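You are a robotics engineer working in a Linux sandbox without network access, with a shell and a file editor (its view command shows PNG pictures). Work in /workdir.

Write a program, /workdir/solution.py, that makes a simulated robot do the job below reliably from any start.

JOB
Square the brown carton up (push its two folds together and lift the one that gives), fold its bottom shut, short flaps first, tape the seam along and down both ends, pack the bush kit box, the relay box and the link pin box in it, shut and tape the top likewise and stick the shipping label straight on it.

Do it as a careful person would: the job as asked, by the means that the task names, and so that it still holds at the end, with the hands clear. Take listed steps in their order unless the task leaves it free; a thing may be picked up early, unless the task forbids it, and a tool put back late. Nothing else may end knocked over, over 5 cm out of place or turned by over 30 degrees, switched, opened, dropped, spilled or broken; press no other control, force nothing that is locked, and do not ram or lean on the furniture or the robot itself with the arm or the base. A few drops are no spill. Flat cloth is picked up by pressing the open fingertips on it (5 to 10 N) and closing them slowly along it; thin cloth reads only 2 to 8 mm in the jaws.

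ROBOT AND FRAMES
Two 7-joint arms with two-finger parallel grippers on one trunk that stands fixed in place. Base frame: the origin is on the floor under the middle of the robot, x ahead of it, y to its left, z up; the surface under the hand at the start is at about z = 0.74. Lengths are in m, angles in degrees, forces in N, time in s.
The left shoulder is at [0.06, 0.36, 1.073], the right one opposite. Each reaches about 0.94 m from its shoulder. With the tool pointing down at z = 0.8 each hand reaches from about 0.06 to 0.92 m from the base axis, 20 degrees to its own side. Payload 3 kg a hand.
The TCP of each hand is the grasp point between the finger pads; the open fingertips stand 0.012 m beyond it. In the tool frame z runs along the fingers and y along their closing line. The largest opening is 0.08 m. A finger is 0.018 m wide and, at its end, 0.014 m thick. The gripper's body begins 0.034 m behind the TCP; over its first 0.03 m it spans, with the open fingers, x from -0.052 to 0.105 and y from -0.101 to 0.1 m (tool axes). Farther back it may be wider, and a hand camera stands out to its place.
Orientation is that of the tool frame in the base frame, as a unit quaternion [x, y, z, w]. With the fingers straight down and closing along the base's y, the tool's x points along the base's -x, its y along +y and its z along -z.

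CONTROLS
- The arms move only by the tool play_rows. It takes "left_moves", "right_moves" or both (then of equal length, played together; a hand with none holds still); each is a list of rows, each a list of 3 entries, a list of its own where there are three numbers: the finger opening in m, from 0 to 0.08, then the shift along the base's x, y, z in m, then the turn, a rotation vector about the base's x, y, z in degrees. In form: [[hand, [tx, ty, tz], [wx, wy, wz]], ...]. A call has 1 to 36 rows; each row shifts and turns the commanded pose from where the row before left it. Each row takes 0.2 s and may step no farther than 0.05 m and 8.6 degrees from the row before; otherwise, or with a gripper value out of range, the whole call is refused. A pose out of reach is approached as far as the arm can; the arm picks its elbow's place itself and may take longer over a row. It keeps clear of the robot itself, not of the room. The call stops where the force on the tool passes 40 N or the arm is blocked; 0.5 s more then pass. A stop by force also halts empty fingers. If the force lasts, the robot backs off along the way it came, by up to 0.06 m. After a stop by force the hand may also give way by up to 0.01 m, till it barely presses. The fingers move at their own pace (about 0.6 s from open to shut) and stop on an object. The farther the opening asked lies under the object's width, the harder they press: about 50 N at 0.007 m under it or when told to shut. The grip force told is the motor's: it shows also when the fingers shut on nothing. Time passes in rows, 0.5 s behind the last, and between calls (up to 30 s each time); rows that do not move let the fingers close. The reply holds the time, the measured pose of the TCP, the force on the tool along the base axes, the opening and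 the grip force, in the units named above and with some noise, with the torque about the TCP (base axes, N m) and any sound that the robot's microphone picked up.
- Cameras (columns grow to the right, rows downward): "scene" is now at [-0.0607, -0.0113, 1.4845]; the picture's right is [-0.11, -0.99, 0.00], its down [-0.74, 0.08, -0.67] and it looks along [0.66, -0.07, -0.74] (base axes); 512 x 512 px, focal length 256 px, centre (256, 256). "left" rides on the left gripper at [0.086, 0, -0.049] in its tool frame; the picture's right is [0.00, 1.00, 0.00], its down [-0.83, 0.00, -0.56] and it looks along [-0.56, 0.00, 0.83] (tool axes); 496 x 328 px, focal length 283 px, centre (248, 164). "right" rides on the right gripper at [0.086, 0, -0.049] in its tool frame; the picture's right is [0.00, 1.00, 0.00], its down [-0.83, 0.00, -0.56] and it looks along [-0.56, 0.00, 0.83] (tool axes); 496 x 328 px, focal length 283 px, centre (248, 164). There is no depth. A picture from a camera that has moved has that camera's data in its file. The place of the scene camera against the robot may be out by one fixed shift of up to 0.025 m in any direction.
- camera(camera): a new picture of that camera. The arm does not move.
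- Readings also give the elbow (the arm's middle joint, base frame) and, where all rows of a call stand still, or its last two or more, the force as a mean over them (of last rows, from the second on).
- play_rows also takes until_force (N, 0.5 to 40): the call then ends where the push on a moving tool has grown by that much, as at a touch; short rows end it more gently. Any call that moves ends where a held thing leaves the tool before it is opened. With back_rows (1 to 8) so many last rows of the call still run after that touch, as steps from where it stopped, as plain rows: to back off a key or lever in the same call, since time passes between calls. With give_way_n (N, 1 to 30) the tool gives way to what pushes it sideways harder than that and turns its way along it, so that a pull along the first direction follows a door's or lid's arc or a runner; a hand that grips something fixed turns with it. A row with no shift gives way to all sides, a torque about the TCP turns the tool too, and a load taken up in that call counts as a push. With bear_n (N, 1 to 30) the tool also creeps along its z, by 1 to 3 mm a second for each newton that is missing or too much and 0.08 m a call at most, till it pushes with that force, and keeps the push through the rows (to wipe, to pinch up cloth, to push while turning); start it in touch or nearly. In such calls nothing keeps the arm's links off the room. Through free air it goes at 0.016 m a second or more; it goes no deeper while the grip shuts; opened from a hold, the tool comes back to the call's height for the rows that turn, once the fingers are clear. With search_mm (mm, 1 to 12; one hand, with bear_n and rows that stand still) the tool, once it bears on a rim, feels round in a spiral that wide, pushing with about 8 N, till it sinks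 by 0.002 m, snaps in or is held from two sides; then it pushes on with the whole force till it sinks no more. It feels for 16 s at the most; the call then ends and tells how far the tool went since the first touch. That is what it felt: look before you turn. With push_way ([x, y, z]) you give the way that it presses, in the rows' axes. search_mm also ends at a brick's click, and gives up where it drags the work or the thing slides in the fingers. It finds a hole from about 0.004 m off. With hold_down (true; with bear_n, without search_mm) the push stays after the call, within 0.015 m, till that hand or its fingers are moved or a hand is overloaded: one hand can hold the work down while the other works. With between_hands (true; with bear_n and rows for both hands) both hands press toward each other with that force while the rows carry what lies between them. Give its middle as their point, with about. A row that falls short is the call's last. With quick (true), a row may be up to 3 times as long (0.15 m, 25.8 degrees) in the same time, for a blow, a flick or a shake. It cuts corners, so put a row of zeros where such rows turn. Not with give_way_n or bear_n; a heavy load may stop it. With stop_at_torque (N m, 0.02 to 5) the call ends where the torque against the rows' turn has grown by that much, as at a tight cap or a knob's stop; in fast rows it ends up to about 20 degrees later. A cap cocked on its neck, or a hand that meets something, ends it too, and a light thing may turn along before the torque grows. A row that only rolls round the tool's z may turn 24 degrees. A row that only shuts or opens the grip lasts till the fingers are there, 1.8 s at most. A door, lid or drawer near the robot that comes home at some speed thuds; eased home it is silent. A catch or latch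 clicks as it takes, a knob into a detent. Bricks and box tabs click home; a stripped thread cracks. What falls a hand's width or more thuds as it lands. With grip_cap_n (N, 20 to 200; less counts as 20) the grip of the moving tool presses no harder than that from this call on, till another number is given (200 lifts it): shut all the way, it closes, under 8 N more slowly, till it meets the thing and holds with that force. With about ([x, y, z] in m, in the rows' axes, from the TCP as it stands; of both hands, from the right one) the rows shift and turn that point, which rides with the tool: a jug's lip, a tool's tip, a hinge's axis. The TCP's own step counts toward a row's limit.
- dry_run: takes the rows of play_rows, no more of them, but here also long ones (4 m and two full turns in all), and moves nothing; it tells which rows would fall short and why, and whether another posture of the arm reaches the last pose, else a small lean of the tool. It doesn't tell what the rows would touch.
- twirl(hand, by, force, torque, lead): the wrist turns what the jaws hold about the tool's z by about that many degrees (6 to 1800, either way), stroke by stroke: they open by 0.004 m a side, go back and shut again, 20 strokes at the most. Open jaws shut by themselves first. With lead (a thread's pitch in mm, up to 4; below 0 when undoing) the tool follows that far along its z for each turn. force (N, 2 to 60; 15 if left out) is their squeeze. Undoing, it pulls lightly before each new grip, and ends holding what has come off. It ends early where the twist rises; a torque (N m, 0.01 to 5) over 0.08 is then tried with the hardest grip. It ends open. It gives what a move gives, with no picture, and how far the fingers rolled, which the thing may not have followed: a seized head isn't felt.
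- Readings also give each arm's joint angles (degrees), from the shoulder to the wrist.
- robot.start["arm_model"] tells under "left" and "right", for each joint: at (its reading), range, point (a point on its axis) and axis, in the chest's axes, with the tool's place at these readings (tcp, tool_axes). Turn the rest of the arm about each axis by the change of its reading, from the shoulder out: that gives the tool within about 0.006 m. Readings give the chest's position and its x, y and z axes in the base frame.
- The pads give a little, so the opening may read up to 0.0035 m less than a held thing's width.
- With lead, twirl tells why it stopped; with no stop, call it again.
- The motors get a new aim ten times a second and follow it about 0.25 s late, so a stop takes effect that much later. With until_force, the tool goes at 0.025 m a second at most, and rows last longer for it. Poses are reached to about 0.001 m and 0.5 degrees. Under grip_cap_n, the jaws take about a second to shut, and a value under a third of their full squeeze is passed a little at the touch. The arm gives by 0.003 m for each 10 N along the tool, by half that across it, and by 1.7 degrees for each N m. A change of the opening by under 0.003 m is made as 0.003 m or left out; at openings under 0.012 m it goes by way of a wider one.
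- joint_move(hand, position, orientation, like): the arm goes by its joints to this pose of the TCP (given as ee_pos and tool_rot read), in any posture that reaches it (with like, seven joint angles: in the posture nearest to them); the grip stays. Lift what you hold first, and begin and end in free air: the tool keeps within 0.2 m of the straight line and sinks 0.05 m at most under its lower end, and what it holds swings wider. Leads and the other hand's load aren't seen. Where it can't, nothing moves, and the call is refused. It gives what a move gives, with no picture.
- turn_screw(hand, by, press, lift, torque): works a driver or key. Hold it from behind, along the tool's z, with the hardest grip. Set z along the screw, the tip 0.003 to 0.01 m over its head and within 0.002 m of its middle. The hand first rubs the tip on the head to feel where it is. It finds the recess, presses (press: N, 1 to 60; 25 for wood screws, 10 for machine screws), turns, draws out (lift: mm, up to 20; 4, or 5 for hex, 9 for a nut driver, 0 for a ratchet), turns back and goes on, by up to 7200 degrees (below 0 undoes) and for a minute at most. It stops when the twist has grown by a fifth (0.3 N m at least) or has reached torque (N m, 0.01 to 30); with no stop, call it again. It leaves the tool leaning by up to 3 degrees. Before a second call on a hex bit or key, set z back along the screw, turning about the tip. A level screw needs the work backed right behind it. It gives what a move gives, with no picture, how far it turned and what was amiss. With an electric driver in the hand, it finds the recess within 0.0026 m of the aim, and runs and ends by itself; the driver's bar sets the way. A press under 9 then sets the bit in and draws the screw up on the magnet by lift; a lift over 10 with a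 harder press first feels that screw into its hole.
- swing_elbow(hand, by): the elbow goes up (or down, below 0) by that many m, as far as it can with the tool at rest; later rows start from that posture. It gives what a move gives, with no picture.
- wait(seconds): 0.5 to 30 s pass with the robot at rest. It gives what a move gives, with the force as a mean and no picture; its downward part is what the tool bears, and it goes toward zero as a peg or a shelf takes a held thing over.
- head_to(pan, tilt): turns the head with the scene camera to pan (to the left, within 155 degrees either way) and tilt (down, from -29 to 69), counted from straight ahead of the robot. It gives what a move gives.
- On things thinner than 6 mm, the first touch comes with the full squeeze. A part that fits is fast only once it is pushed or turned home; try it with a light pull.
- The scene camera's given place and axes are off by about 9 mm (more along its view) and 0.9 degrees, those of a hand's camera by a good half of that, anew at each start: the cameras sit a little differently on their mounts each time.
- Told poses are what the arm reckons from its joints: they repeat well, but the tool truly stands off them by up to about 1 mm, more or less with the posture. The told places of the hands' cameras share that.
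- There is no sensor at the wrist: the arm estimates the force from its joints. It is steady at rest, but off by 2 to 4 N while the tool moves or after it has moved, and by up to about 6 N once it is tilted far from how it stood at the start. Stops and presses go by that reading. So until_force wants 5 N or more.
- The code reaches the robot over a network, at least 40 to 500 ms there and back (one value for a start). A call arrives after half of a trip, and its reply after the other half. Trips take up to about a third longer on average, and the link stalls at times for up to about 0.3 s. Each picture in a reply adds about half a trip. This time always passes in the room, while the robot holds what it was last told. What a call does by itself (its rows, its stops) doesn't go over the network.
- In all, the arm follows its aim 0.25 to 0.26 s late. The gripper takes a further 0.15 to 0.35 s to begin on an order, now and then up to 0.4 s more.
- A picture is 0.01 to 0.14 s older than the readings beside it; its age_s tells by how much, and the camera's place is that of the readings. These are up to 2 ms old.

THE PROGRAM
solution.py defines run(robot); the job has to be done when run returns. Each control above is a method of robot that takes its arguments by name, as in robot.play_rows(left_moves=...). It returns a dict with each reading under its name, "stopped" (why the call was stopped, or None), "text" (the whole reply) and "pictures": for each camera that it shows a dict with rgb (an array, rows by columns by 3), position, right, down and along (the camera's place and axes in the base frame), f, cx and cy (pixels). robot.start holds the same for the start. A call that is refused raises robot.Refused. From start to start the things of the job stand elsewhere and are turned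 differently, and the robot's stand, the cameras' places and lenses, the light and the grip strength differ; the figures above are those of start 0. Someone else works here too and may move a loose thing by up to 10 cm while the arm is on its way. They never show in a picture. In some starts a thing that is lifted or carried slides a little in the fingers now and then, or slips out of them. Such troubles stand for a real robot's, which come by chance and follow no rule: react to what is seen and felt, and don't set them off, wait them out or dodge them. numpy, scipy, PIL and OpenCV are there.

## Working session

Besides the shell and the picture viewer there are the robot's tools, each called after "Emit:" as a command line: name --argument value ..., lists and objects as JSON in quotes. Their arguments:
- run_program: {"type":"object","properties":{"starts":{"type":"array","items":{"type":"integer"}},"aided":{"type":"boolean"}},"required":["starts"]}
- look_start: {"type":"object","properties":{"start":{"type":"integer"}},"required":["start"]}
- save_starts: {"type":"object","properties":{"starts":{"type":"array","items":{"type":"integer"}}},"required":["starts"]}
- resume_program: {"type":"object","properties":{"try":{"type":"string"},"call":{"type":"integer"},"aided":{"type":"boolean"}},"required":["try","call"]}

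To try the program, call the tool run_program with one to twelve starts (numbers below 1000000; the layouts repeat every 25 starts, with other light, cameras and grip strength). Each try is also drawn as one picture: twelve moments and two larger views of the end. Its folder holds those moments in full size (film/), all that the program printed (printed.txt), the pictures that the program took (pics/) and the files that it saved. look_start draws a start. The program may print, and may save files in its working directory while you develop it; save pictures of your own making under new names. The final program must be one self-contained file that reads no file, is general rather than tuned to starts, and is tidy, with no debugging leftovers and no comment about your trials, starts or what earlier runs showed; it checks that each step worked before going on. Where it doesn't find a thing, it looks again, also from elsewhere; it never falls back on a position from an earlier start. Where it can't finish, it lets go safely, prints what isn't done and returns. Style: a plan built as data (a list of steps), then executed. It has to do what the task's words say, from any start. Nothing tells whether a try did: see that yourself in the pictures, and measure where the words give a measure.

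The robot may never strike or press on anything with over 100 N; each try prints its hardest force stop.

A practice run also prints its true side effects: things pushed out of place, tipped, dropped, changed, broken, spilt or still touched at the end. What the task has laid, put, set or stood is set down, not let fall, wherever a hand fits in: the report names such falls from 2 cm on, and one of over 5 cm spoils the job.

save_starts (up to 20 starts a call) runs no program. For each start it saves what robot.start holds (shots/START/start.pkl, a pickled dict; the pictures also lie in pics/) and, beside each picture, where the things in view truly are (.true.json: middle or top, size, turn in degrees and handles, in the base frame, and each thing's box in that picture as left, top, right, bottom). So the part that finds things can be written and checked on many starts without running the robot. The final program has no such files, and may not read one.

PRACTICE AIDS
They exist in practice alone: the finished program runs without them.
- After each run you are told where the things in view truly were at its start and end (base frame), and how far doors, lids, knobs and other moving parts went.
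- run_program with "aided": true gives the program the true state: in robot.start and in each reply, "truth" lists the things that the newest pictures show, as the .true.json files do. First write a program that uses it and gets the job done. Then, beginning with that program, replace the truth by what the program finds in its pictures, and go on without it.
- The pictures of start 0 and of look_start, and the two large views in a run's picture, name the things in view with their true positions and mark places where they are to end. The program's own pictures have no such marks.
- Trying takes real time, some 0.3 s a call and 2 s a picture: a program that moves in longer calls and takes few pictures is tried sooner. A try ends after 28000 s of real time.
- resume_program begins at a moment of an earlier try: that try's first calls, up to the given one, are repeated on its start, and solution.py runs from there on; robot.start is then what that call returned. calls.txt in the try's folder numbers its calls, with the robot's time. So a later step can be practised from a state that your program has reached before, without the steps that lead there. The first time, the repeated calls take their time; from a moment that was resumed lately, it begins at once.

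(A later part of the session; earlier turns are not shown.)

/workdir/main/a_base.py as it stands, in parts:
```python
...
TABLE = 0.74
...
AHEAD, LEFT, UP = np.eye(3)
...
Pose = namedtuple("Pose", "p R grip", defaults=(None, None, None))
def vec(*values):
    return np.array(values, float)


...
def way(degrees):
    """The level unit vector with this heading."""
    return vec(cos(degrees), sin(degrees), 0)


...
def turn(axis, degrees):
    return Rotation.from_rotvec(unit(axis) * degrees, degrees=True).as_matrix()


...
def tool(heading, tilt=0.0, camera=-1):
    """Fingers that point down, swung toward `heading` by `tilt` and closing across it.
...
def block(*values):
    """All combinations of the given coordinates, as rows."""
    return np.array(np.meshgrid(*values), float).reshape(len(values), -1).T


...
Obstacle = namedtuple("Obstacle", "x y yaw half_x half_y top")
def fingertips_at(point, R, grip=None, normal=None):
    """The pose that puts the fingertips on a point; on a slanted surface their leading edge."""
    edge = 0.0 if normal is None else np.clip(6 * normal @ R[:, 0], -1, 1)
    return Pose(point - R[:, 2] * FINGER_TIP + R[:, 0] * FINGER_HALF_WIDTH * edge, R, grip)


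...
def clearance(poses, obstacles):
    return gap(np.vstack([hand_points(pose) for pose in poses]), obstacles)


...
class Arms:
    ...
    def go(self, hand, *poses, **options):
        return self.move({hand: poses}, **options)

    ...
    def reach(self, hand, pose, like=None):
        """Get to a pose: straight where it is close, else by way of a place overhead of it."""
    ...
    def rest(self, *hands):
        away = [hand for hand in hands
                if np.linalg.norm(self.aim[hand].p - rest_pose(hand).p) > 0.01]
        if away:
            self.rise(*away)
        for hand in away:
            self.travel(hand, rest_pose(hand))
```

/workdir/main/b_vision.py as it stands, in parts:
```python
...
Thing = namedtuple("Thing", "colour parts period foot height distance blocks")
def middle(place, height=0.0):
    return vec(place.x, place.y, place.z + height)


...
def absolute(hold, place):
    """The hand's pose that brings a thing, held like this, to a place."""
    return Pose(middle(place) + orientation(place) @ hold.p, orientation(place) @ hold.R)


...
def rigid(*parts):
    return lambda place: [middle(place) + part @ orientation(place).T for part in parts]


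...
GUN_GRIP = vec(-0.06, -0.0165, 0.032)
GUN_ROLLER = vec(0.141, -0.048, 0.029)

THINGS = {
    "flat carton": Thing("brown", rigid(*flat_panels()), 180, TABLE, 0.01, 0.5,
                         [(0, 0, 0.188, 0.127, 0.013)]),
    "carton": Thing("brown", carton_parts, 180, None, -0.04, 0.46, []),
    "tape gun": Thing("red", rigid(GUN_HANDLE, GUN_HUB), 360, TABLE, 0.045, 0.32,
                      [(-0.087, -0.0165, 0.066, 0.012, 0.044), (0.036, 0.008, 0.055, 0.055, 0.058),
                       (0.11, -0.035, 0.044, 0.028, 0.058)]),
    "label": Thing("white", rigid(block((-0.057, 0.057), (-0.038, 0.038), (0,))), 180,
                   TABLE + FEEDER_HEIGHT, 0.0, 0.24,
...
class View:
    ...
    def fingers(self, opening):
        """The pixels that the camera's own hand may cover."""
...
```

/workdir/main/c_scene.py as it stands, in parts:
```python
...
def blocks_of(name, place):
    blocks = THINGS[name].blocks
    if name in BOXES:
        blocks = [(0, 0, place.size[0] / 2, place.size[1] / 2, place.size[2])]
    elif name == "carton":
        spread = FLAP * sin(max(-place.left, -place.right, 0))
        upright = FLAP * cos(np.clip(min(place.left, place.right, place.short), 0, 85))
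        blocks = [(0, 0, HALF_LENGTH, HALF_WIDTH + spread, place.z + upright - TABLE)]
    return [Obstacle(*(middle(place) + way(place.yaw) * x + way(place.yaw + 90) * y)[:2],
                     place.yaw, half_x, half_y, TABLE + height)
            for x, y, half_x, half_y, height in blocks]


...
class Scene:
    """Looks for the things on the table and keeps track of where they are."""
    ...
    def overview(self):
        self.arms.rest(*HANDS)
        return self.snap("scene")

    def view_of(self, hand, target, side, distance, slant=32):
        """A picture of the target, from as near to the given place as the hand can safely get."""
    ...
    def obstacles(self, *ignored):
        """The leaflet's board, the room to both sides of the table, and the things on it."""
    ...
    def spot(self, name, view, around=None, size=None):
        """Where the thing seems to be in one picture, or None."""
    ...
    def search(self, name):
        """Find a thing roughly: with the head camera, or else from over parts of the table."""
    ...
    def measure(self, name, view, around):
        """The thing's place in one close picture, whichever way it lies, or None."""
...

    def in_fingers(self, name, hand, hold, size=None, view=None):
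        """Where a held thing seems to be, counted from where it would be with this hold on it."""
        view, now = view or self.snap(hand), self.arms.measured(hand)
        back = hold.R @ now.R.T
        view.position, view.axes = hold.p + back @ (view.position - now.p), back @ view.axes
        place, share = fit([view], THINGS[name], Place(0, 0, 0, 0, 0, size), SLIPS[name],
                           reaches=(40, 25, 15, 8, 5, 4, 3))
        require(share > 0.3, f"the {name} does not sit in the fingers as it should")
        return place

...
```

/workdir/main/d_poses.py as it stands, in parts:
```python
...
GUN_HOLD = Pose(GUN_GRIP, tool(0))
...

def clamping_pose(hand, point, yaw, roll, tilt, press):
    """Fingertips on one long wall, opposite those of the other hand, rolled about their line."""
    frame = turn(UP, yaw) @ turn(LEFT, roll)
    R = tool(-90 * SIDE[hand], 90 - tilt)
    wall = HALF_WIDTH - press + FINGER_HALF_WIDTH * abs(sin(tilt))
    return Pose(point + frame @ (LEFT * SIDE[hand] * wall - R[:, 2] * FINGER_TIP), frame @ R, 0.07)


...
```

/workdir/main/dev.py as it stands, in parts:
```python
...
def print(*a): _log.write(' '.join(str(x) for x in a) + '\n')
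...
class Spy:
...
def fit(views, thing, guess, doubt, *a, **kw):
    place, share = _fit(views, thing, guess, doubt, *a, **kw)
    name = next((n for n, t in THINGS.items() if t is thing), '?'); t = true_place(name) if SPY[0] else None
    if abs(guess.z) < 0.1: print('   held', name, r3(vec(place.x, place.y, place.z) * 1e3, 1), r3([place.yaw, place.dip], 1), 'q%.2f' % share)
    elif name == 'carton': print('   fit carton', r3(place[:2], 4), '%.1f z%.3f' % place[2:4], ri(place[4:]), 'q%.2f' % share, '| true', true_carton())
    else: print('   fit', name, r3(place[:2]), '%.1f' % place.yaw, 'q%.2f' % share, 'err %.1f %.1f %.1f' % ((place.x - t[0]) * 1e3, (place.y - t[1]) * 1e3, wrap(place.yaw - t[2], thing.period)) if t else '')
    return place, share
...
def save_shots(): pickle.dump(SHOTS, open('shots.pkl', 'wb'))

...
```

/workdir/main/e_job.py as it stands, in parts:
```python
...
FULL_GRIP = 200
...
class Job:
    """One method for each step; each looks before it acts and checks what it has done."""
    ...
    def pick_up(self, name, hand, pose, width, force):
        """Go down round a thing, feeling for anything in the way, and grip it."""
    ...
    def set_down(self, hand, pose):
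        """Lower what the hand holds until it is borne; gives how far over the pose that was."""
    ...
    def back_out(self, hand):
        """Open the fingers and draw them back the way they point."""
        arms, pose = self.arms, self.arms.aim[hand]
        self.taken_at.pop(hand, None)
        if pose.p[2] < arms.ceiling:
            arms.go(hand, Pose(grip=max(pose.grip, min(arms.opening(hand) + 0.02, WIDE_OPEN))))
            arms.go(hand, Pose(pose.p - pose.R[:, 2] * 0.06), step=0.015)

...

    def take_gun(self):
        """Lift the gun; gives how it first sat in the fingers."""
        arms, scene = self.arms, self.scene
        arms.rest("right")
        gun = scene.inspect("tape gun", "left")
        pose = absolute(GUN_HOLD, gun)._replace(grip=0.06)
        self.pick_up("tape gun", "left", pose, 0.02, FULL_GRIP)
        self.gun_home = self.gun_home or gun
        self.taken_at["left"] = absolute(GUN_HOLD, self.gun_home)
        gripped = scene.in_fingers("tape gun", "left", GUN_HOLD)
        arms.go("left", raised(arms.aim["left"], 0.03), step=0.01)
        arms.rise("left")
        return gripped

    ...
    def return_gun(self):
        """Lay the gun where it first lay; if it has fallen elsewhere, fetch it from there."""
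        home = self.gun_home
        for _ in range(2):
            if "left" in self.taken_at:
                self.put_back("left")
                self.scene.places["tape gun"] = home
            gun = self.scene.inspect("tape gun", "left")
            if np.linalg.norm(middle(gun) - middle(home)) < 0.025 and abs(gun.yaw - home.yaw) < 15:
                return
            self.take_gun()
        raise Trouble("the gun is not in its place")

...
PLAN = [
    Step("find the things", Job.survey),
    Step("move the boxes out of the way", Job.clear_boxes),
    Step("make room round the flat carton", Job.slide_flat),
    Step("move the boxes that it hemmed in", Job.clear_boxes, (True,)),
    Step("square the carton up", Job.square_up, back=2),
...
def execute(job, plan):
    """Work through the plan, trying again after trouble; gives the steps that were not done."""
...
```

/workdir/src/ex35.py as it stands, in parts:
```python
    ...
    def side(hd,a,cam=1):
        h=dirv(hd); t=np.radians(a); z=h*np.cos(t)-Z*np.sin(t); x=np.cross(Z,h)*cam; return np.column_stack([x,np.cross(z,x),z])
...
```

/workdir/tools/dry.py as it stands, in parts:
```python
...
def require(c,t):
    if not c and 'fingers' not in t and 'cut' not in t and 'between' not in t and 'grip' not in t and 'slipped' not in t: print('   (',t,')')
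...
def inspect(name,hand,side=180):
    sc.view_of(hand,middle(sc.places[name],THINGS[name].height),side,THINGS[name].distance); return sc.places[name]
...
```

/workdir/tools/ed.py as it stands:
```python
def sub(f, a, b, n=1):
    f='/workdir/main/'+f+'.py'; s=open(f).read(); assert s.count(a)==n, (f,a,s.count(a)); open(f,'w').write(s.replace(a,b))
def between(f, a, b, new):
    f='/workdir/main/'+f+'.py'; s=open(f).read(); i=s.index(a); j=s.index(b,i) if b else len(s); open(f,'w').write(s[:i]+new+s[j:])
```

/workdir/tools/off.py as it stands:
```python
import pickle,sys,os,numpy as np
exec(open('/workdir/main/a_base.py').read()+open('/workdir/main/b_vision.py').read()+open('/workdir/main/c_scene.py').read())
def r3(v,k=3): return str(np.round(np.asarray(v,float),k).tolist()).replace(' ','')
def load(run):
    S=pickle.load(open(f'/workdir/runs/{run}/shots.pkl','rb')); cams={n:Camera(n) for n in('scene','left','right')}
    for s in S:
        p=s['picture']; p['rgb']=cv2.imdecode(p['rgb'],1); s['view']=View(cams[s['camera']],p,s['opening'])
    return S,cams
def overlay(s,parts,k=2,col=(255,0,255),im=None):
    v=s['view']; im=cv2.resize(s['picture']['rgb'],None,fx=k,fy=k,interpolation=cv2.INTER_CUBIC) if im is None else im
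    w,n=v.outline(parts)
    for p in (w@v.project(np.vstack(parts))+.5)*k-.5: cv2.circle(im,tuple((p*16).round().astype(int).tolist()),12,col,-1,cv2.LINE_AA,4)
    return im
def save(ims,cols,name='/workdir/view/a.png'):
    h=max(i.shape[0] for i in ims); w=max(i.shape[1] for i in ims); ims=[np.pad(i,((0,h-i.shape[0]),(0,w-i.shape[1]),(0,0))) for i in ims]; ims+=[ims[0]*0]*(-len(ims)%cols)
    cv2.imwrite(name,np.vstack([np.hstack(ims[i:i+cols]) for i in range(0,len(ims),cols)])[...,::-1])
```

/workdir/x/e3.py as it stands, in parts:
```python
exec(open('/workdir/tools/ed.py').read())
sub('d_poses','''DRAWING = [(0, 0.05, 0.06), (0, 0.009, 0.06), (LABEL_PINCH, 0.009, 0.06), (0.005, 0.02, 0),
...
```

View /workdir/view/a.png

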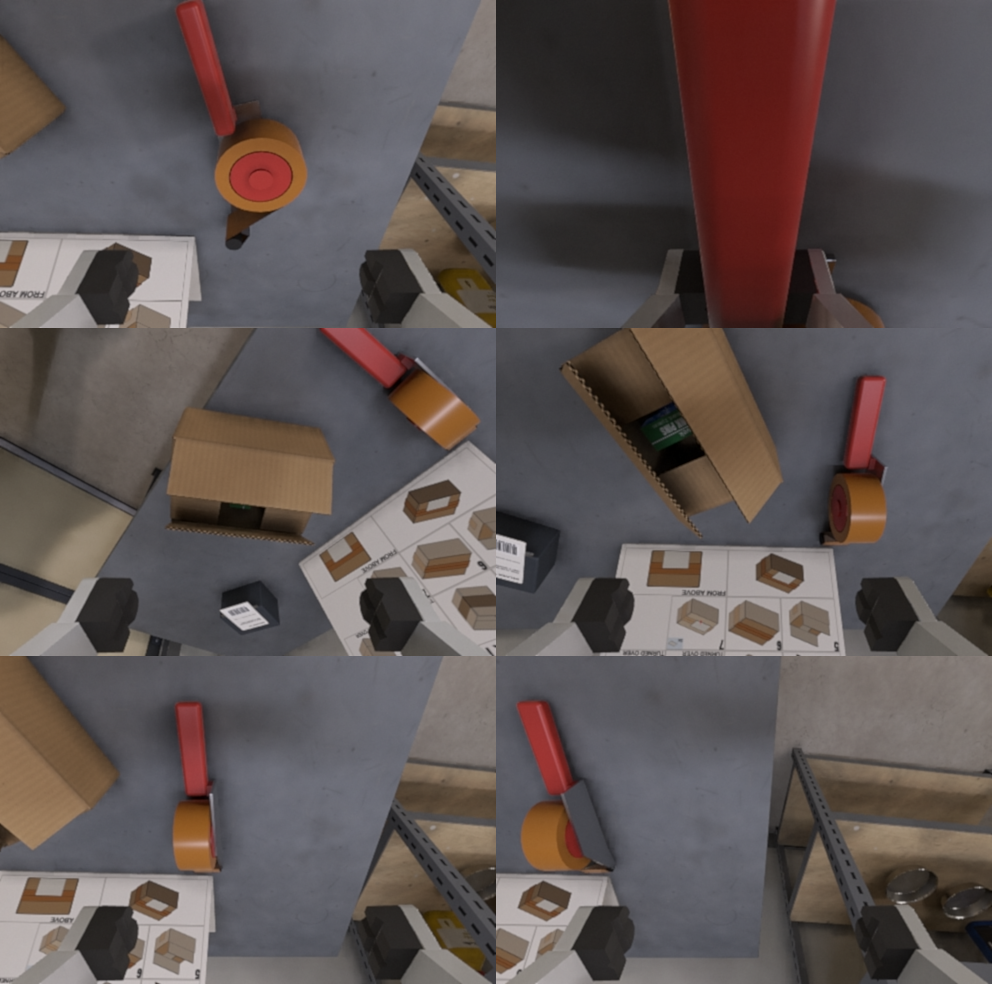

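```bash
cd /workdir && cat > /tmp/e.py <<'EOF'
exec(open('tools/ed.py').read())
sub('b_vision','''GUN_ROLLER = vec(0.141, -0.048, 0.029)
''','''GUN_ROLLER = vec(0.141, -0.048, 0.029)

# A gun that stands on its edge is known by its handle, and its roll is this far ahead of that.
EDGEWISE_HANDLE = (block((-0.0637, 0.0637), (-0.0133, 0.0133), (-0.0105, 0.0105)) @ turn(LEFT, 6.5)
                   + UP * 0.0175)
EDGEWISE_ROLL = 0.119
''')
sub('b_vision','''    "label": Thing("white", rigid(block(''','''    "gun on edge": Thing("red", rigid(EDGEWISE_HANDLE), 180, TABLE, 0.02, 0.34,
                         [(0.085, 0, 0.155, 0.03, 0.04), (EDGEWISE_ROLL, 0, 0.055, 0.03, 0.112)]),
    "label": Thing("white", rigid(block(''')
sub('d_poses','''def clamping_pose(''','''def tipping_poses(gun, heading):
    """Shut fingers that push the top of a standing gun's roll away from the side of its hub."""
    roll = middle(gun) + way(gun.yaw) * EDGEWISE_ROLL
    return [fingertips_at(roll + way(gun.yaw + 90) * across + UP * height,
                          tool(gun.yaw + heading), 0.0)
            for across, height in ((-0.055, 0.14), (-0.055, 0.09), (0.03, 0.09), (0.02, 0.15))]


def clamping_pose(''')
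sub('e_job','''    def take_gun(self):
        """Lift the gun; gives how it first sat in the fingers."""
        arms, scene = self.arms, self.scene
        arms.rest("right")
        gun = scene.inspect("tape gun", "left")
''','''    def find_gun(self):
        """Measure the gun; if it has fallen onto its edge, first tip it back onto its side."""
        arms, scene = self.arms, self.scene
        with suppress(Trouble):
            return scene.inspect("tape gun", "left")
        gun = scene.inspect("gun on edge", "left")
        del scene.places["gun on edge"]
        paths = [tipping_poses(gun, heading) for heading in (0, -45, -90, 45)]
        first, *pushing = max(paths, key=lambda path: min(clearance(path, scene.obstacles()), 0.02))
        arms.reach("left", first)
        arms.go("left", *pushing, step=0.008)
        return scene.inspect("tape gun", "left")

    def take_gun(self):
        """Lift the gun; gives how it first sat in the fingers."""
        arms, scene = self.arms, self.scene
        arms.rest("right")
        gun = self.find_gun()
''')
sub('e_job','''            gun = self.scene.inspect("tape gun", "left")
            if np''','''            gun = self.find_gun()
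            if np''')
EOF
python /tmp/e.py; cat > /tmp/v.py <<'EOF'
exec(open('/workdir/tools/off.py').read())
S,c=load('094_start47'); st=pickle.load(open('/workdir/runs/094_start47/state22r.pkl','rb'))
for k,(m,t) in st['cams'].items(): c[k].mount=m
sc=Scene(None); vars(sc).update(st['scene'])
ims=[]
for i in range(58,90):
    s=S[i]; v=s['view']
    g=sc.spot('gun on edge',v); m=g and sc.measure('gun on edge',v,g)
    print(i,s['camera'],g and r3(g[:3]),m and r3(m[:3]), 'flat', sc.spot('tape gun',v) and r3(sc.spot('tape gun',v)[:3]))
    if m and len(ims)<4 and s['camera']=='left': ims.append(overlay(s,THINGS['gun on edge'].parts(m)+[tipping for tipping in [middle(m)+way(m.yaw)*EDGEWISE_ROLL+block((-.053,.053),(-.025,.025),(.055,.057))]],1))
save(ims,2)
EOF
python /tmp/v.py | head -24; ls runs/094_start47
```

```text
58 left [0.677,0.278,10.0] [0.658,0.271,2.14] flat [0.576,0.277,170.0]
59 right [0.664,0.278,10.0] [0.656,0.274,2.119] flat [0.683,0.253,-170.0]
60 scene [0.679,0.28,0.0] [0.666,0.277,1.196] flat None
61 left [0.671,0.283,10.0] [0.657,0.276,1.096] flat None
62 left [0.664,0.277,0.0] [0.658,0.276,2.973] flat None
63 left [0.657,0.277,0.0] [0.658,0.276,1.489] flat None
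64 right [0.67,0.266,0.0] [0.658,0.268,2.177] flat [0.75,0.262,-10.0]
65 left [0.671,0.278,0.0] None flat None
66 scene [0.676,0.279,0.0] [0.666,0.277,1.28] flat None
67 left [0.671,0.283,10.0] [0.657,0.276,1.254] flat None
68 left [0.664,0.277,0.0] [0.657,0.276,3.013] flat None
69 left [0.657,0.277,0.0] [0.657,0.277,1.42] flat None
70 right [0.675,0.268,0.0] [0.658,0.267,2.168] flat [0.751,0.262,-10.0]
71 left [0.678,0.277,0.0] None flat None
72 scene [0.677,0.278,0.0] [0.666,0.277,1.437] flat None
73 left [0.671,0.283,10.0] [0.657,0.277,1.18] flat None
74 left [0.664,0.277,0.0] [0.658,0.276,2.859] flat None
75 left [0.657,0.277,0.0] [0.658,0.277,1.565] flat None
76 right [0.671,0.266,0.0] [0.658,0.268,2.229] flat [0.748,0.262,-10.0]
77 left [0.663,0.281,10.0] [0.657,0.276,1.9] flat None
78 scene [0.677,0.278,0.0] [0.666,0.277,1.135] flat None
79 left [0.671,0.283,10.0] [0.657,0.277,1.14] flat None
80 left [0.664,0.277,0.0] [0.657,0.276,2.997] flat None
81 left [0.657,0.277,0.0] [0.657,0.276,1.535] flat None
calls.txt
film
film.png
log.txt
pics
printed.txt
shots.pkl
solution.py
state0.pkl
state1.pkl
state10.pkl
state11.pkl
state12.pkl
state13.pkl
state14.pkl
state15.pkl
state16.pkl
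state17.pkl
state18.pkl
state19.pkl
state2.pkl
state20.pkl
state21.pkl
state22.pkl
state22r.pkl
state22rr.pkl
state22rrr.pkl
state22rrrr.pkl
state22rrrrr.pkl
state3.pkl
state4.pkl
state5.pkl
state6.pkl
state7.pkl
state8.pkl
state9.pkl
```

View /workdir/view/a.png

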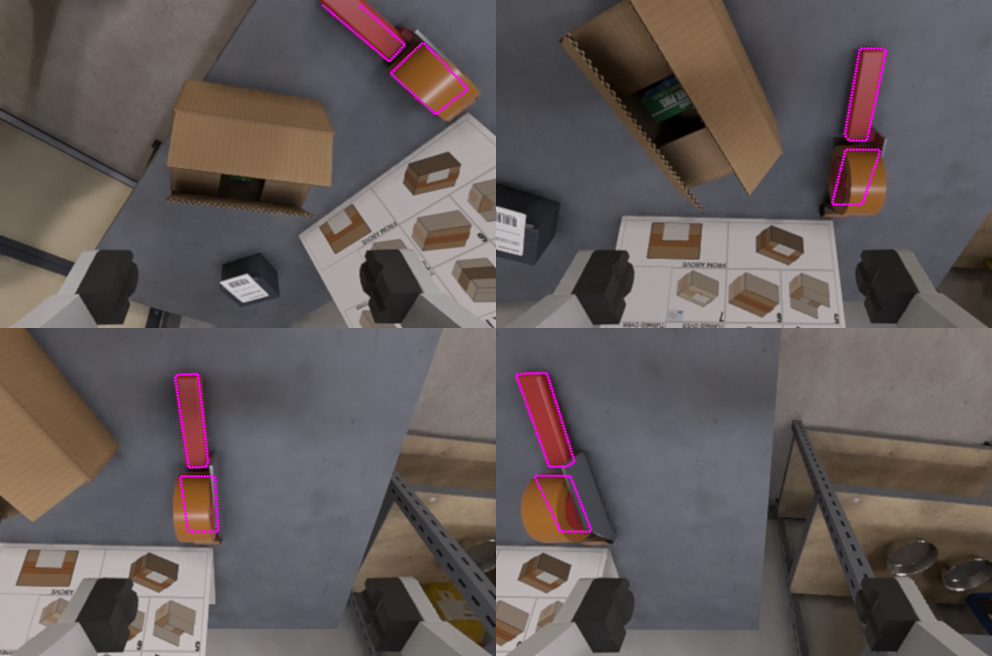

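```bash
cd /workdir && tools/B from=094_start47:22r tries=4
```

```text
resume 094_start47 call 412 | calls.txt: 847 1388.2 s camera
```

Emit:
resume_program --try "094_start47" --call 412 --aided true

```text
start 47: the program ran to its end; ended at 1050 s after 139 calls; force stops 4, the hardest at 54 N; side effects: none; picture: runs/101_start47/film.png
truly, at the start (base frame, m): brown carton middle [0.683, -0.033, 0.742], turned -81.0 degrees; bush kit box middle [0.716, -0.427, 0.758], turned -54.0 degrees; brown carton inside top [0.639, -0.04, 0.818], turned -81.0 degrees; relay box middle [0.602, 0.194, 0.758], turned -74.0 degrees; link pin box middle [0.824, 0.216, 0.755], turned 179.0 degrees; shipping label middle [0.878, -0.311, 0.815], turned -116.0 degrees; brown carton back bottom flap middle [0.618, -0.195, 0.751], turned to 0.0 degrees (shut 90.0, open 0.0); brown carton back wall middle [0.706, -0.181, 0.751], turned to 178.0 degrees (shut 90.0, open 0.0); brown carton left wall middle [0.677, 0.002, 0.748], turned to 2.0 degrees (shut 90.0, open 0.0); brown carton left bottom flap middle [0.593, -0.012, 0.748], turned to 0.0 degrees (shut 90.0, open 0.0); brown carton left top flap middle [0.761, 0.015, 0.748], turned to 0.0 degrees (shut 90.0, open 0.0); brown carton front bottom flap middle [0.595, -0.047, 0.742], turned to 0.0 degrees (shut 90.0, open 0.0); brown carton front top flap middle [0.771, -0.019, 0.742], turned to 0.0 degrees (shut 90.0, open 0.0); brown carton back top flap middle [0.794, -0.167, 0.751], turned to 0.0 degrees (shut 90.0, open 0.0); red tape gun middle [0.73, 0.364, 0.769], turned 13.0 degrees; label feeder middle [0.902, -0.322, 0.777], turned -116.0 degrees
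truly, at the end (base frame, m): bush kit box middle [0.639, 0.058, 0.758], turned -89.0 degrees; relay box middle [0.642, -0.023, 0.758], turned -180.0 degrees; link pin box middle [0.65, 0.053, 0.791], turned 81.0 degrees; shipping label middle [0.878, -0.311, 0.815], turned -116.0 degrees; red tape gun middle [0.667, 0.414, 0.789], turned -107.0 degrees
truly, parts that move: brown carton back bottom flap turns from 90 (shut) to 0 (open) degrees: 0 at the start, -1.4 to 90.3 on the way, 51.7 at the end; brown carton back wall turns from 90 (shut) to 0 (open) degrees: 178 at the start, 45 to 178 on the way, 90.1 at the end; brown carton left wall turns from 90 (shut) to 0 (open) degrees: 2 at the start, 2 to 135 on the way, 89.9 at the end; brown carton left bottom flap turns from 90 (shut) to 0 (open) degrees: 0 at the start, 0 to 95.8 on the way, 87.1 at the end; brown carton left top flap turns from 90 (shut) to 0 (open) degrees: 0 at the start, 0 to 0 on the way, 0 at the end; brown carton front bottom flap turns from 90 (shut) to 0 (open) degrees: 0 at the start, -1.3 to 90.3 on the way, 51.7 at the end; brown carton front top flap turns from 90 (shut) to 0 (open) degrees: 0 at the start, -1.3 to 2.9 on the way, 0.5 at the end; brown carton back top flap turns from 90 (shut) to 0 (open) degrees: 0 at the start, -0.2 to 3.4 on the way, 0.6 at the end
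```

```bash
cd /workdir && for d in runs/101*; do echo $d; grep -v "fit carton\|press" $d/log.txt | cut -c1-150 | head -60; done
```

```text
runs/101_start47
[22] tape the top #412 t831 real 0
   fit gun on edge [0.701,0.496] -94.9 q0.80 
   #441 STOP stopped in row 7 (left hand): the force on the tool passed its limit at 49 N (the readings [0,-1,3] [2,0,0]
   TROUBLE #441 stopped in row 7 (left hand): the force on the tool passed its limit at 49 N (the readings are from after the stop); the commanded pos
Could not tape the top: stopped in row 7 (left hand): the force on the tool passed its limit at 49 N (the readings are from after the stop); the comma
Could not get clear: the carton cannot be made out
Could not get clear: the carton cannot be made out
Could not get clear: the carton cannot be made out
Could not get clear: the carton cannot be made out
Could not get clear: the carton cannot be made out
Could not get clear: the carton cannot be made out
GAVE UP
end #551 t1050 real 187
```

```bash
cd /workdir && cat > /tmp/v.py <<'EOF'
exec(open('/workdir/tools/off.py').read())
S,c=load('101_start47')
last=None
for i,s in enumerate(S[:22]):
    t=s['truth'].get('red tape gun')
    if t and t!=last: print(i,s['n'],s['camera'],t); last=t
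k=[i for i,s in enumerate(S[:14]) if 'red tape gun' in s['truth']]
save([S[i]['picture']['rgb'][:400] for i in (k[:1]+k[-3:])],2)
EOF
python /tmp/v.py; sed -n '/def find_gun/,/def take_gun/p' main/e_job.py
```

```text
0 415 scene {'name': 'red tape gun', 'centre': [0.665, 0.414, 0.789], 'size': [0.307, 0.125, 0.058], 'yaw': -107.0, 'tilt': 90, 'foot_top_z': [0.676, 0.903], 'handles': [[0.693, 0.504, 0.772]]}
11 448 left {'name': 'red tape gun', 'centre': [0.667, 0.414, 0.789], 'size': [0.307, 0.125, 0.058], 'yaw': -107.0, 'tilt': 90, 'foot_top_z': [0.676, 0.903], 'handles': [[0.695, 0.503, 0.772]]}
    def find_gun(self):
        """Measure the gun; if it has fallen onto its edge, first tip it back onto its side."""
        arms, scene = self.arms, self.scene
        with suppress(Trouble):
            return scene.inspect("tape gun", "left")
        gun = scene.inspect("gun on edge", "left")
        del scene.places["gun on edge"]
        paths = [tipping_poses(gun, heading) for heading in (0, -45, -90, 45)]
        first, *pushing = max(paths, key=lambda path: min(clearance(path, scene.obstacles()), 0.02))
        arms.reach("left", first)
        arms.go("left", *pushing, step=0.008)
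        return scene.inspect("tape gun", "left")

    def take_gun(self):
```

View /workdir/view/a.png

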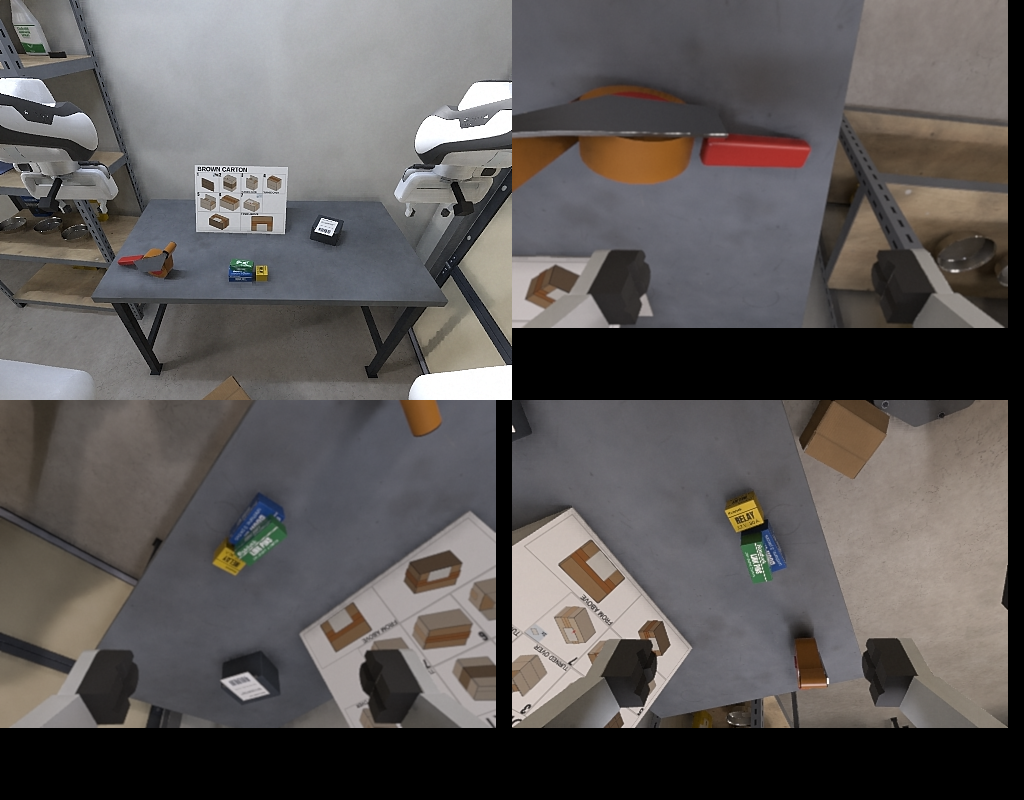

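```bash
cd /workdir && cat > /tmp/e.py <<'EOF'
exec(open('tools/ed.py').read())
between('b_vision','\n# A gun that stands on its edge is known','\nTHINGS = {','''
# A gun that stands on its edge is known by its handle. That rises toward the roll: steeply where
# the gun rests on the roll, and gently where it rests on the roller.
EDGEWISE_HANDLE = block((-0.0637, 0.0637), (-0.0133, 0.0133), (-0.0105, 0.0105))
STEEP_HANDLE = 14
''')
between('b_vision','    "gun on edge": Thing','    "label": Thing("white", rigid(block(','''    "gun's handle": Thing("red", rigid(EDGEWISE_HANDLE), 180, TABLE + 0.025, 0.0, 0.36, []),
''')
sub('c_scene','''    def in_fingers(self''','''    def inspect_handle(self):
        """Measure the handle of a gun that stands on its edge; its heading is toward the roll."""
        name = "gun's handle"
        thing, handle = THINGS[name], self.search(name)
        views = [self.view_of("left", middle(handle), side, thing.distance)
                 for side in (180, 120, 240)]
        handle, share = fit(views, thing, self.spot(name, views[0], handle) or handle,
                            dict(x=0.03, y=0.03, yaw=15, z=0.015, dip=15))
        require(share > 0.5 and abs(handle.dip) > 3, "the tape gun cannot be made out")
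        return handle._replace(yaw=handle.yaw + 180 * (handle.dip > 0), dip=-abs(handle.dip))

    def in_fingers(self''')
between('d_poses','def tipping_poses','def clamping_pose(','''def tipping_poses(handle, heading):
    """Shut fingers that push the top of a standing gun's roll over, so that its hub comes up."""
    roll = middle(handle._replace(z=TABLE)) + way(handle.yaw) * 0.105
    push = way(handle.yaw + (-90 if handle.dip < -STEEP_HANDLE else 90))
    return [fingertips_at(roll + push * across + UP * height, tool(handle.yaw + heading), 0.0)
            for across, height in ((-0.056, 0.17), (-0.056, 0.088), (0.03, 0.088), (0.02, 0.15))]


''')
between('e_job','''        gun = scene.inspect("gun on edge", "left")''','''        return scene.inspect("tape gun", "left")

    def take_gun''','''        handle = scene.inspect_handle()
        paths = [tipping_poses(handle, heading) for heading in (0, -25, 25)]
        first, *pushing = max(paths, key=lambda path: min(clearance(path, scene.obstacles()), 0.01))
        arms.reach("left", first)
        arms.go("left", *pushing, step=0.008)
''')
EOF
python /tmp/e.py; cat > x/e_gun.py <<'EOF'
def run(robot):
    SPY[0] = robot = Spy(robot, 0); job = Job(robot); arms, scene = job.arms, job.scene
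    def truth(tag):
        scene.overview(); t = robot.truth.pop('red tape gun', None); print(tag, '#%d' % robot.n, t and (t['centre'], t['yaw'], t['tilt'], t['handles'][0][2]))
    _ih = scene.inspect_handle
    def ih():
        h = _ih(); print('   handle', r3(h[:5])); return h
    scene.inspect_handle = ih
    try:
        execute(job, PLAN[:2])
        for roll, z in ((70, 0.87), (-70, 0.87), (80, 0.88), (-85, 0.88), (0, 0.95), (0, 1.0)):
            job.take_gun(); home = job.gun_home
            pose = absolute(GUN_HOLD, home._replace(y=0.33)); R = turn(way(home.yaw), roll) @ pose.R
            arms.go('left', Pose(vec(*pose.p[:2], 1.0), R), Pose(vec(*pose.p[:2], z), R))
            arms.go('left', Pose(grip=0.08), Pose(arms.aim['left'].p - R[:, 2] * 0.06), step=0.05); job.taken_at.clear(); arms.rest('left')
            truth('dropped %d' % roll)
            print(execute(job, [PLAN[10]])); truth('after')
    except Exception: print(traceback.format_exc()[-700:])
    save_shots()
EOF
tools/B extra=x/e_gun.py
```

```text
(no output)
```

Emit:
run_program --starts '[22,17]' --aided true

```text
start 22: the program ran to its end; ended at 624 s after 331 calls; force stops 0; side effects: none; picture: runs/102_start22/film.png
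truly, at the start (base frame, m): brown carton middle [0.683, -0.033, 0.742], turned -81.0 degrees; bush kit box middle [0.716, -0.427, 0.758], turned -54.0 degrees; brown carton inside top [0.639, -0.04, 0.818], turned -81.0 degrees; relay box middle [0.602, 0.194, 0.758], turned -74.0 degrees; link pin box middle [0.824, 0.216, 0.755], turned 179.0 degrees; shipping label middle [0.878, -0.311, 0.815], turned -116.0 degrees; brown carton back bottom flap middle [0.618, -0.195, 0.751], turned to 0.0 degrees (shut 90.0, open 0.0); brown carton right bottom flap middle [0.628, -0.229, 0.744], turned to -0.0 degrees (shut 90.0, open 0.0); red tape gun middle [0.73, 0.364, 0.769], turned 13.0 degrees; brown carton back wall middle [0.706, -0.181, 0.751], turned to 178.0 degrees (shut 90.0, open 0.0); brown carton left bottom flap middle [0.593, -0.012, 0.748], turned to 0.0 degrees (shut 90.0, open 0.0); brown carton front bottom flap middle [0.595, -0.047, 0.742], turned to 0.0 degrees (shut 90.0, open 0.0); brown carton left wall middle [0.677, 0.002, 0.748], turned to 2.0 degrees (shut 90.0, open 0.0); brown carton left top flap middle [0.761, 0.015, 0.748], turned to 0.0 degrees (shut 90.0, open 0.0); brown carton back top flap middle [0.794, -0.167, 0.751], turned to 0.0 degrees (shut 90.0, open 0.0)
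truly, at the end (base frame, m): bush kit box middle [0.716, -0.427, 0.758], turned -54.0 degrees; brown carton inside top [0.639, -0.04, 0.818], turned -81.0 degrees; relay box middle [0.661, 0.54, 0.758], turned 180.0 degrees; link pin box middle [0.76, 0.542, 0.755], turned 116.0 degrees; shipping label middle [0.878, -0.311, 0.815], turned -116.0 degrees; red tape gun middle [0.732, 0.34, 0.817], turned 35.0 degrees; brown carton left top flap middle [0.761, 0.015, 0.748], turned to 0.0 degrees (shut 90.0, open 0.0); brown carton left wall middle [0.677, 0.002, 0.748], turned to 2.0 degrees (shut 90.0, open 0.0); brown carton left bottom flap middle [0.593, -0.012, 0.748], turned to 0.0 degrees (shut 90.0, open 0.0); brown carton front top flap middle [0.771, -0.019, 0.742], turned to 0.0 degrees (shut 90.0, open 0.0); carton leaflet middle [1.017, 0.073, 0.873], turned -92.0 degrees; brown carton front bottom flap middle [0.595, -0.047, 0.742], turned to 0.0 degrees (shut 90.0, open 0.0); brown carton right bottom flap middle [0.628, -0.229, 0.744], turned to -0.0 degrees (shut 90.0, open 0.0)
truly, parts that move: brown carton back bottom flap turns from 90 (shut) to 0 (open) degrees: 0 at the start, 0 to 0 on the way, 0 at the end; brown carton right bottom flap turns from 90 (shut) to 0 (open) degrees: -0 at the start, -0 to -0 on the way, -0 at the end; brown carton back wall turns from 90 (shut) to 0 (open) degrees: 178 at the start, 178 to 178 on the way, 178 at the end; brown carton left bottom flap turns from 90 (shut) to 0 (open) degrees: 0 at the start, 0 to 0 on the way, 0 at the end; brown carton front bottom flap turns from 90 (shut) to 0 (open) degrees: 0 at the start, 0 to 0 on the way, 0 at the end; brown carton left wall turns from 90 (shut) to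 0 (open) degrees: 2 at the start, 2 to 2 on the way, 2 at the end; brown carton left top flap turns from 90 (shut) to 0 (open) degrees: 0 at the start, 0 to 0 on the way, 0 at the end; brown carton back top flap turns from 90 (shut) to 0 (open) degrees: 0 at the start, 0 to 0 on the way, 0 at the end

start 17: the program ran to its end; ended at 1595 s after 880 calls; force stops 0; side effects: parcel gun on the floor; parcel relay on the floor; picture: runs/102_start17/film.png
truly, at the start (base frame, m): brown carton middle [0.716, 0.057, 0.742], turned -90.0 degrees; bush kit box middle [0.608, -0.267, 0.758], turned -138.0 degrees; brown carton inside top [0.671, 0.057, 0.818], turned -90.0 degrees; relay box middle [0.615, 0.211, 0.758], turned -13.0 degrees; link pin box middle [0.726, 0.241, 0.755], turned 6.0 degrees; shipping label middle [0.842, -0.3, 0.815], turned -104.0 degrees; red tape gun middle [0.729, 0.367, 0.769], turned -3.0 degrees; brown carton back bottom flap middle [0.626, -0.093, 0.751], turned to 0.0 degrees (shut 90.0, open 0.0); brown carton back wall middle [0.715, -0.093, 0.751], turned to 178.0 degrees (shut 90.0, open 0.0); brown carton left bottom flap middle [0.631, 0.092, 0.748], turned to 0.0 degrees (shut 90.0, open 0.0); brown carton left wall middle [0.716, 0.092, 0.748], turned to 2.0 degrees (shut 90.0, open 0.0); brown carton front bottom flap middle [0.627, 0.057, 0.742], turned to 0.0 degrees (shut 90.0, open 0.0); brown carton back top flap middle [0.804, -0.094, 0.751], turned to 0.0 degrees (shut 90.0, open 0.0); brown carton left top flap middle [0.801, 0.091, 0.748], turned to 0.0 degrees (shut 90.0, open 0.0); brown carton front top flap middle [0.805, 0.056, 0.742], turned to 0.0 degrees (shut 90.0, open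 0.0); label feeder middle [0.868, -0.306, 0.777], turned -104.0 degrees
truly, at the end (base frame, m): brown carton middle [0.716, 0.056, 0.742], turned -90.0 degrees; bush kit box middle [0.66, -0.553, 0.758], turned -90.0 degrees; brown carton inside top [0.671, 0.057, 0.818], turned -90.0 degrees; relay box middle [0.376, 0.795, 0.018], turned 31.0 degrees; link pin box middle [0.801, 0.567, 0.755], turned 82.0 degrees; shipping label middle [0.842, -0.3, 0.815], turned -104.0 degrees
truly, parts that move: brown carton back bottom flap turns from 90 (shut) to 0 (open) degrees: 0 at the start, 0 to 0 on the way, 0 at the end; brown carton back wall turns from 90 (shut) to 0 (open) degrees: 178 at the start, 178 to 178 on the way, 178 at the end; brown carton left bottom flap turns from 90 (shut) to 0 (open) degrees: 0 at the start, 0 to 0.4 on the way, 0.4 at the end; brown carton left wall turns from 90 (shut) to 0 (open) degrees: 2 at the start, 2 to 2 on the way, 2 at the end; brown carton front bottom flap turns from 90 (shut) to 0 (open) degrees: 0 at the start, 0 to 0 on the way, 0 at the end; brown carton back top flap turns from 90 (shut) to 0 (open) degrees: 0 at the start, 0 to 0 on the way, 0 at the end; brown carton left top flap turns from 90 (shut) to 0 (open) degrees: 0 at the start, 0 to 0 on the way, -0 at the end; brown carton front top flap turns from 90 (shut) to 0 (open) degrees: 0 at the start, 0 to 0 on the way, 0 at the end
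```

```bash
cd /workdir && for d in runs/102*; do echo $d; sed -n '/^dropped/,$p' $d/log.txt | grep -v "held tape\|down" | cut -c1-150 | head -60; done
```

```text
runs/102_start17
dropped 70 #106 ([0.699, 0.346, 0.769], 11.0, 0, 0.769)
   fit tape gun [0.699,0.346] 11.0 q0.97 err 0.3 -0.4 0.0
   fit tape gun [0.699,0.346] 11.0 q0.97 err 0.2 -0.4 -0.0
   fit tape gun [0.73,0.368] -2.6 q1.00 err -0.2 0.2 0.4
[]
after #128 ([0.73, 0.368, 0.769], -3.0, 0, 0.769)
   fit tape gun [0.729,0.368] -2.5 q1.00 err -0.6 0.3 0.5
dropped -70 #142 ([0.646, 0.344, 0.786], 0.0, 90, 0.763)
   fit gun's handle [0.559,0.345] 0.4 q0.70 
   handle [0.559,0.345,0.378,0.766,-24.36]
Could not put the tape gun back: the tape gun cannot be made out
   fit gun's handle [0.557,0.302] -8.3 q0.70 
   handle [0.557,0.302,-8.317,0.767,-24.628]
   fit tape gun [0.626,0.224] -35.9 q0.89 err 1.4 1.3 1.1
   fit tape gun [0.626,0.224] -35.9 q0.91 err 1.0 1.2 1.1
   fit tape gun [0.727,0.369] -2.1 q0.99 err 0.3 0.2 -0.1
[]
after #334 ([0.727, 0.369, 0.769], -2.0, 0, 0.769)
   fit tape gun [0.727,0.369] -2.1 q1.00 err 0.1 0.3 -0.1
dropped 80 #348 ([0.727, 0.371, 0.769], -2.0, 0, 0.769)
   fit gun's handle [0.682,0.262] 15.7 q0.74 
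   handle [0.682,0.262,15.714,0.76,-6.344]
Could not put the tape gun back: the tape gun cannot be made out
   fit gun's handle [0.674,0.293] 37.3 q0.85 
   handle [0.674,0.293,37.277,0.759,-5.272]
Could not put the tape gun back: the tape gun is not to be seen
   fit gun's handle [0.653,0.317] 59.7 q0.66 
   handle [0.653,0.317,59.698,0.76,-7.158]
Could not put the tape gun back: the tape gun cannot be made out
   fit gun's handle [0.622,0.337] 81.5 q0.75 
   handle [0.622,0.337,81.482,0.76,-9.125]
   #766 heard thud, thud
Could not put the tape gun back: the tape gun is not to be seen
Could not put the tape gun back: the gun's handle is not to be seen
Could not put the tape gun back: the gun's handle is not to be seen
[Step(goal='put the tape gun back', action=<function Job.return_gun at 0x7f301d6e1440>, arguments=(), back=0)]
after #848 ([0.638, 0.42, 0.786], 80.0, 90, 0.758)
~^^
  File "solution.py", line 1741, in take_gun
    gun = self.find_gun()
  File "solution.py", line 1730, in find_gun
    handle = scene.inspect_handle()
  File "solution.py", line 2220, in ih
    h = _ih(); print('   handle', r3(h[:5])); return h
  File "solution.py", line 968, in inspect_handle
    thing, handle = THINGS[name], self.search(name)
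                                  ~~~~~~~~~~~^^^^^^
  File "solution.py", line 928, in search
    require(place is not None, f"the {name} is not to be seen")
    ~~~~~~~^^^^^^^^^^^^^^^^^^^^^^^^^^^^^^^^^^^^^^^^^^^^^^^^^^^^
  File "solution.py", line 21, in require
    raise Trouble(complaint)
<run_path>.Trouble: the gun's handle is not to be seen

runs/102_start22
dropped 70 #84 ([0.715, 0.349, 0.769], 23.0, 0, 0.769)
   fit tape gun [0.716,0.35] 23.2 q0.95 err 0.7 0.7 0.2
[]
after #91 ([0.715, 0.349, 0.769], 23.0, 0, 0.769)
   fit tape gun [0.715,0.349] 23.2 q0.96 err 0.5 0.5 0.2
dropped -70 #105 ([0.732, 0.34, 0.817], 35.0, 90, 0.873)
   fit gun's handle [0.785,0.353] 42.0 q0.23 
Could not put the tape gun back: the tape gun cannot be made out
   fit gun's handle [0.781,0.356] 47.1 q0.26 
Could not put the tape gun back: the tape gun cannot be made out
   fit gun's handle [0.717,0.358] 24.6 q0.26 
Could not put the tape gun back: the tape gun cannot be made out
   fit gun's handle [0.717,0.358] 24.7 q0.24 
Could not put the tape gun back: the tape gun cannot be made out
   fit gun's handle [0.717,0.359] 24.9 q0.26 
Could not put the tape gun back: the tape gun cannot be made out
   fit gun's handle [0.782,0.356] 48.0 q0.27 
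Could not put the tape gun back: the tape gun cannot be made out
[Step(goal='put the tape gun back', action=<function Job.return_gun at 0x7f8f9b291440>, arguments=(), back=0)]
after #300 ([0.732, 0.34, 0.817], 35.0, 90, 0.873)
   fit gun's handle [0.716,0.359] 24.9 q0.27 
t call last):
  File "solution.py", line 2225, in run
    job.take_gun(); home = job.gun_home
    ~~~~~~~~~~~~^^
  File "solution.py", line 1741, in take_gun
    gun = self.find_gun()
  File "solution.py", line 1730, in find_gun
    handle = scene.inspect_handle()
  File "solution.py", line 2220, in ih
    h = _ih(); print('   handle', r3(h[:5])); return h
  File "solution.py", line 973, in inspect_handle
    require(share > 0.5 and abs(handle.dip) > 3, "the tape gun cannot be made out")
    ~~~~~~~^^^^^^^^^^^^^^^^^^^^^^^^^^^^^^^^^^^^^^^^^^^^^^^^^^^^^^^^^^^^^^^^^^^^^^^^
  File "solution.py", line 21, in require
    raise Trouble(complaint)
<run_path>.Trouble: the tape gun cannot be made out
```

```bash
cd /workdir && cat > /tmp/e.py <<'EOF'
exec(open('tools/ed.py').read())
between('d_poses','def tipping_poses','def clamping_pose(','')
between('e_job','    def find_gun(self):','    def take_gun','''    def lay_gun_over(self):
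        """Grip a gun that stands on its edge, and lean it so far that it lies down hub upward."""
        arms, handle = self.arms, self.scene.inspect_handle()
        pose = Pose(middle(handle, 0.003) + way(handle.yaw) * 0.008, tool(handle.yaw, 20), 0.06)
        self.pick_up("gun's handle", "left", pose, 0.027, FULL_GRIP)
        leaning = turn(way(handle.yaw), 44 if handle.dip < -STEEP_HANDLE else -44) @ pose.R
        arms.go("left", Pose(pose.p + UP * 0.06), Pose(R=leaning), step=0.01, spin=5)
        self.set_down("left", Pose(vec(*pose.p[:2], TABLE + 0.068), leaning))
        arms.go("left", Pose(grip=0.07))
        self.back_out("left")

    def find_gun(self):
        """Measure the gun as it lies on its side, where it may first have to be laid."""
        with suppress(Trouble):
            return self.scene.inspect("tape gun", "left")
        self.lay_gun_over()
        return self.scene.inspect("tape gun", "left")

''')
sub('c_scene','''        return handle._replace(yaw=handle.yaw + 180 * (handle.dip > 0), dip=-abs(handle.dip))
''','''        self.places[name] = handle
        return handle._replace(yaw=handle.yaw + 180 * (handle.dip > 0), dip=-abs(handle.dip))
''')
sub('c_scene','''        return [Obstacle(*(middle(place) + way''','''        return [Obstacle(*(middle(place) + way''',0)
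s=open('x/e_gun.py').read()
s=s.replace("((70, 0.87), (-70, 0.87), (80, 0.88), (-85, 0.88), (0, 0.95), (0, 1.0))","((80, 0.87), (-70, 0.87), (85, 0.87), (-65, 0.86))")
s=s.replace("scene.overview(); t =","robot.truth.pop('red tape gun', None); scene.overview(); t =").replace("print(execute(job, [PLAN[10]])); truth('after')","left = execute(job, [PLAN[10]]); truth('after')\n            if left: break")
open('x/e_gun.py','w').write("ATTEMPTS = 2\n"+s)
EOF
python /tmp/e.py; tools/B extra=x/e_gun.py
```

```text
(no output)
```

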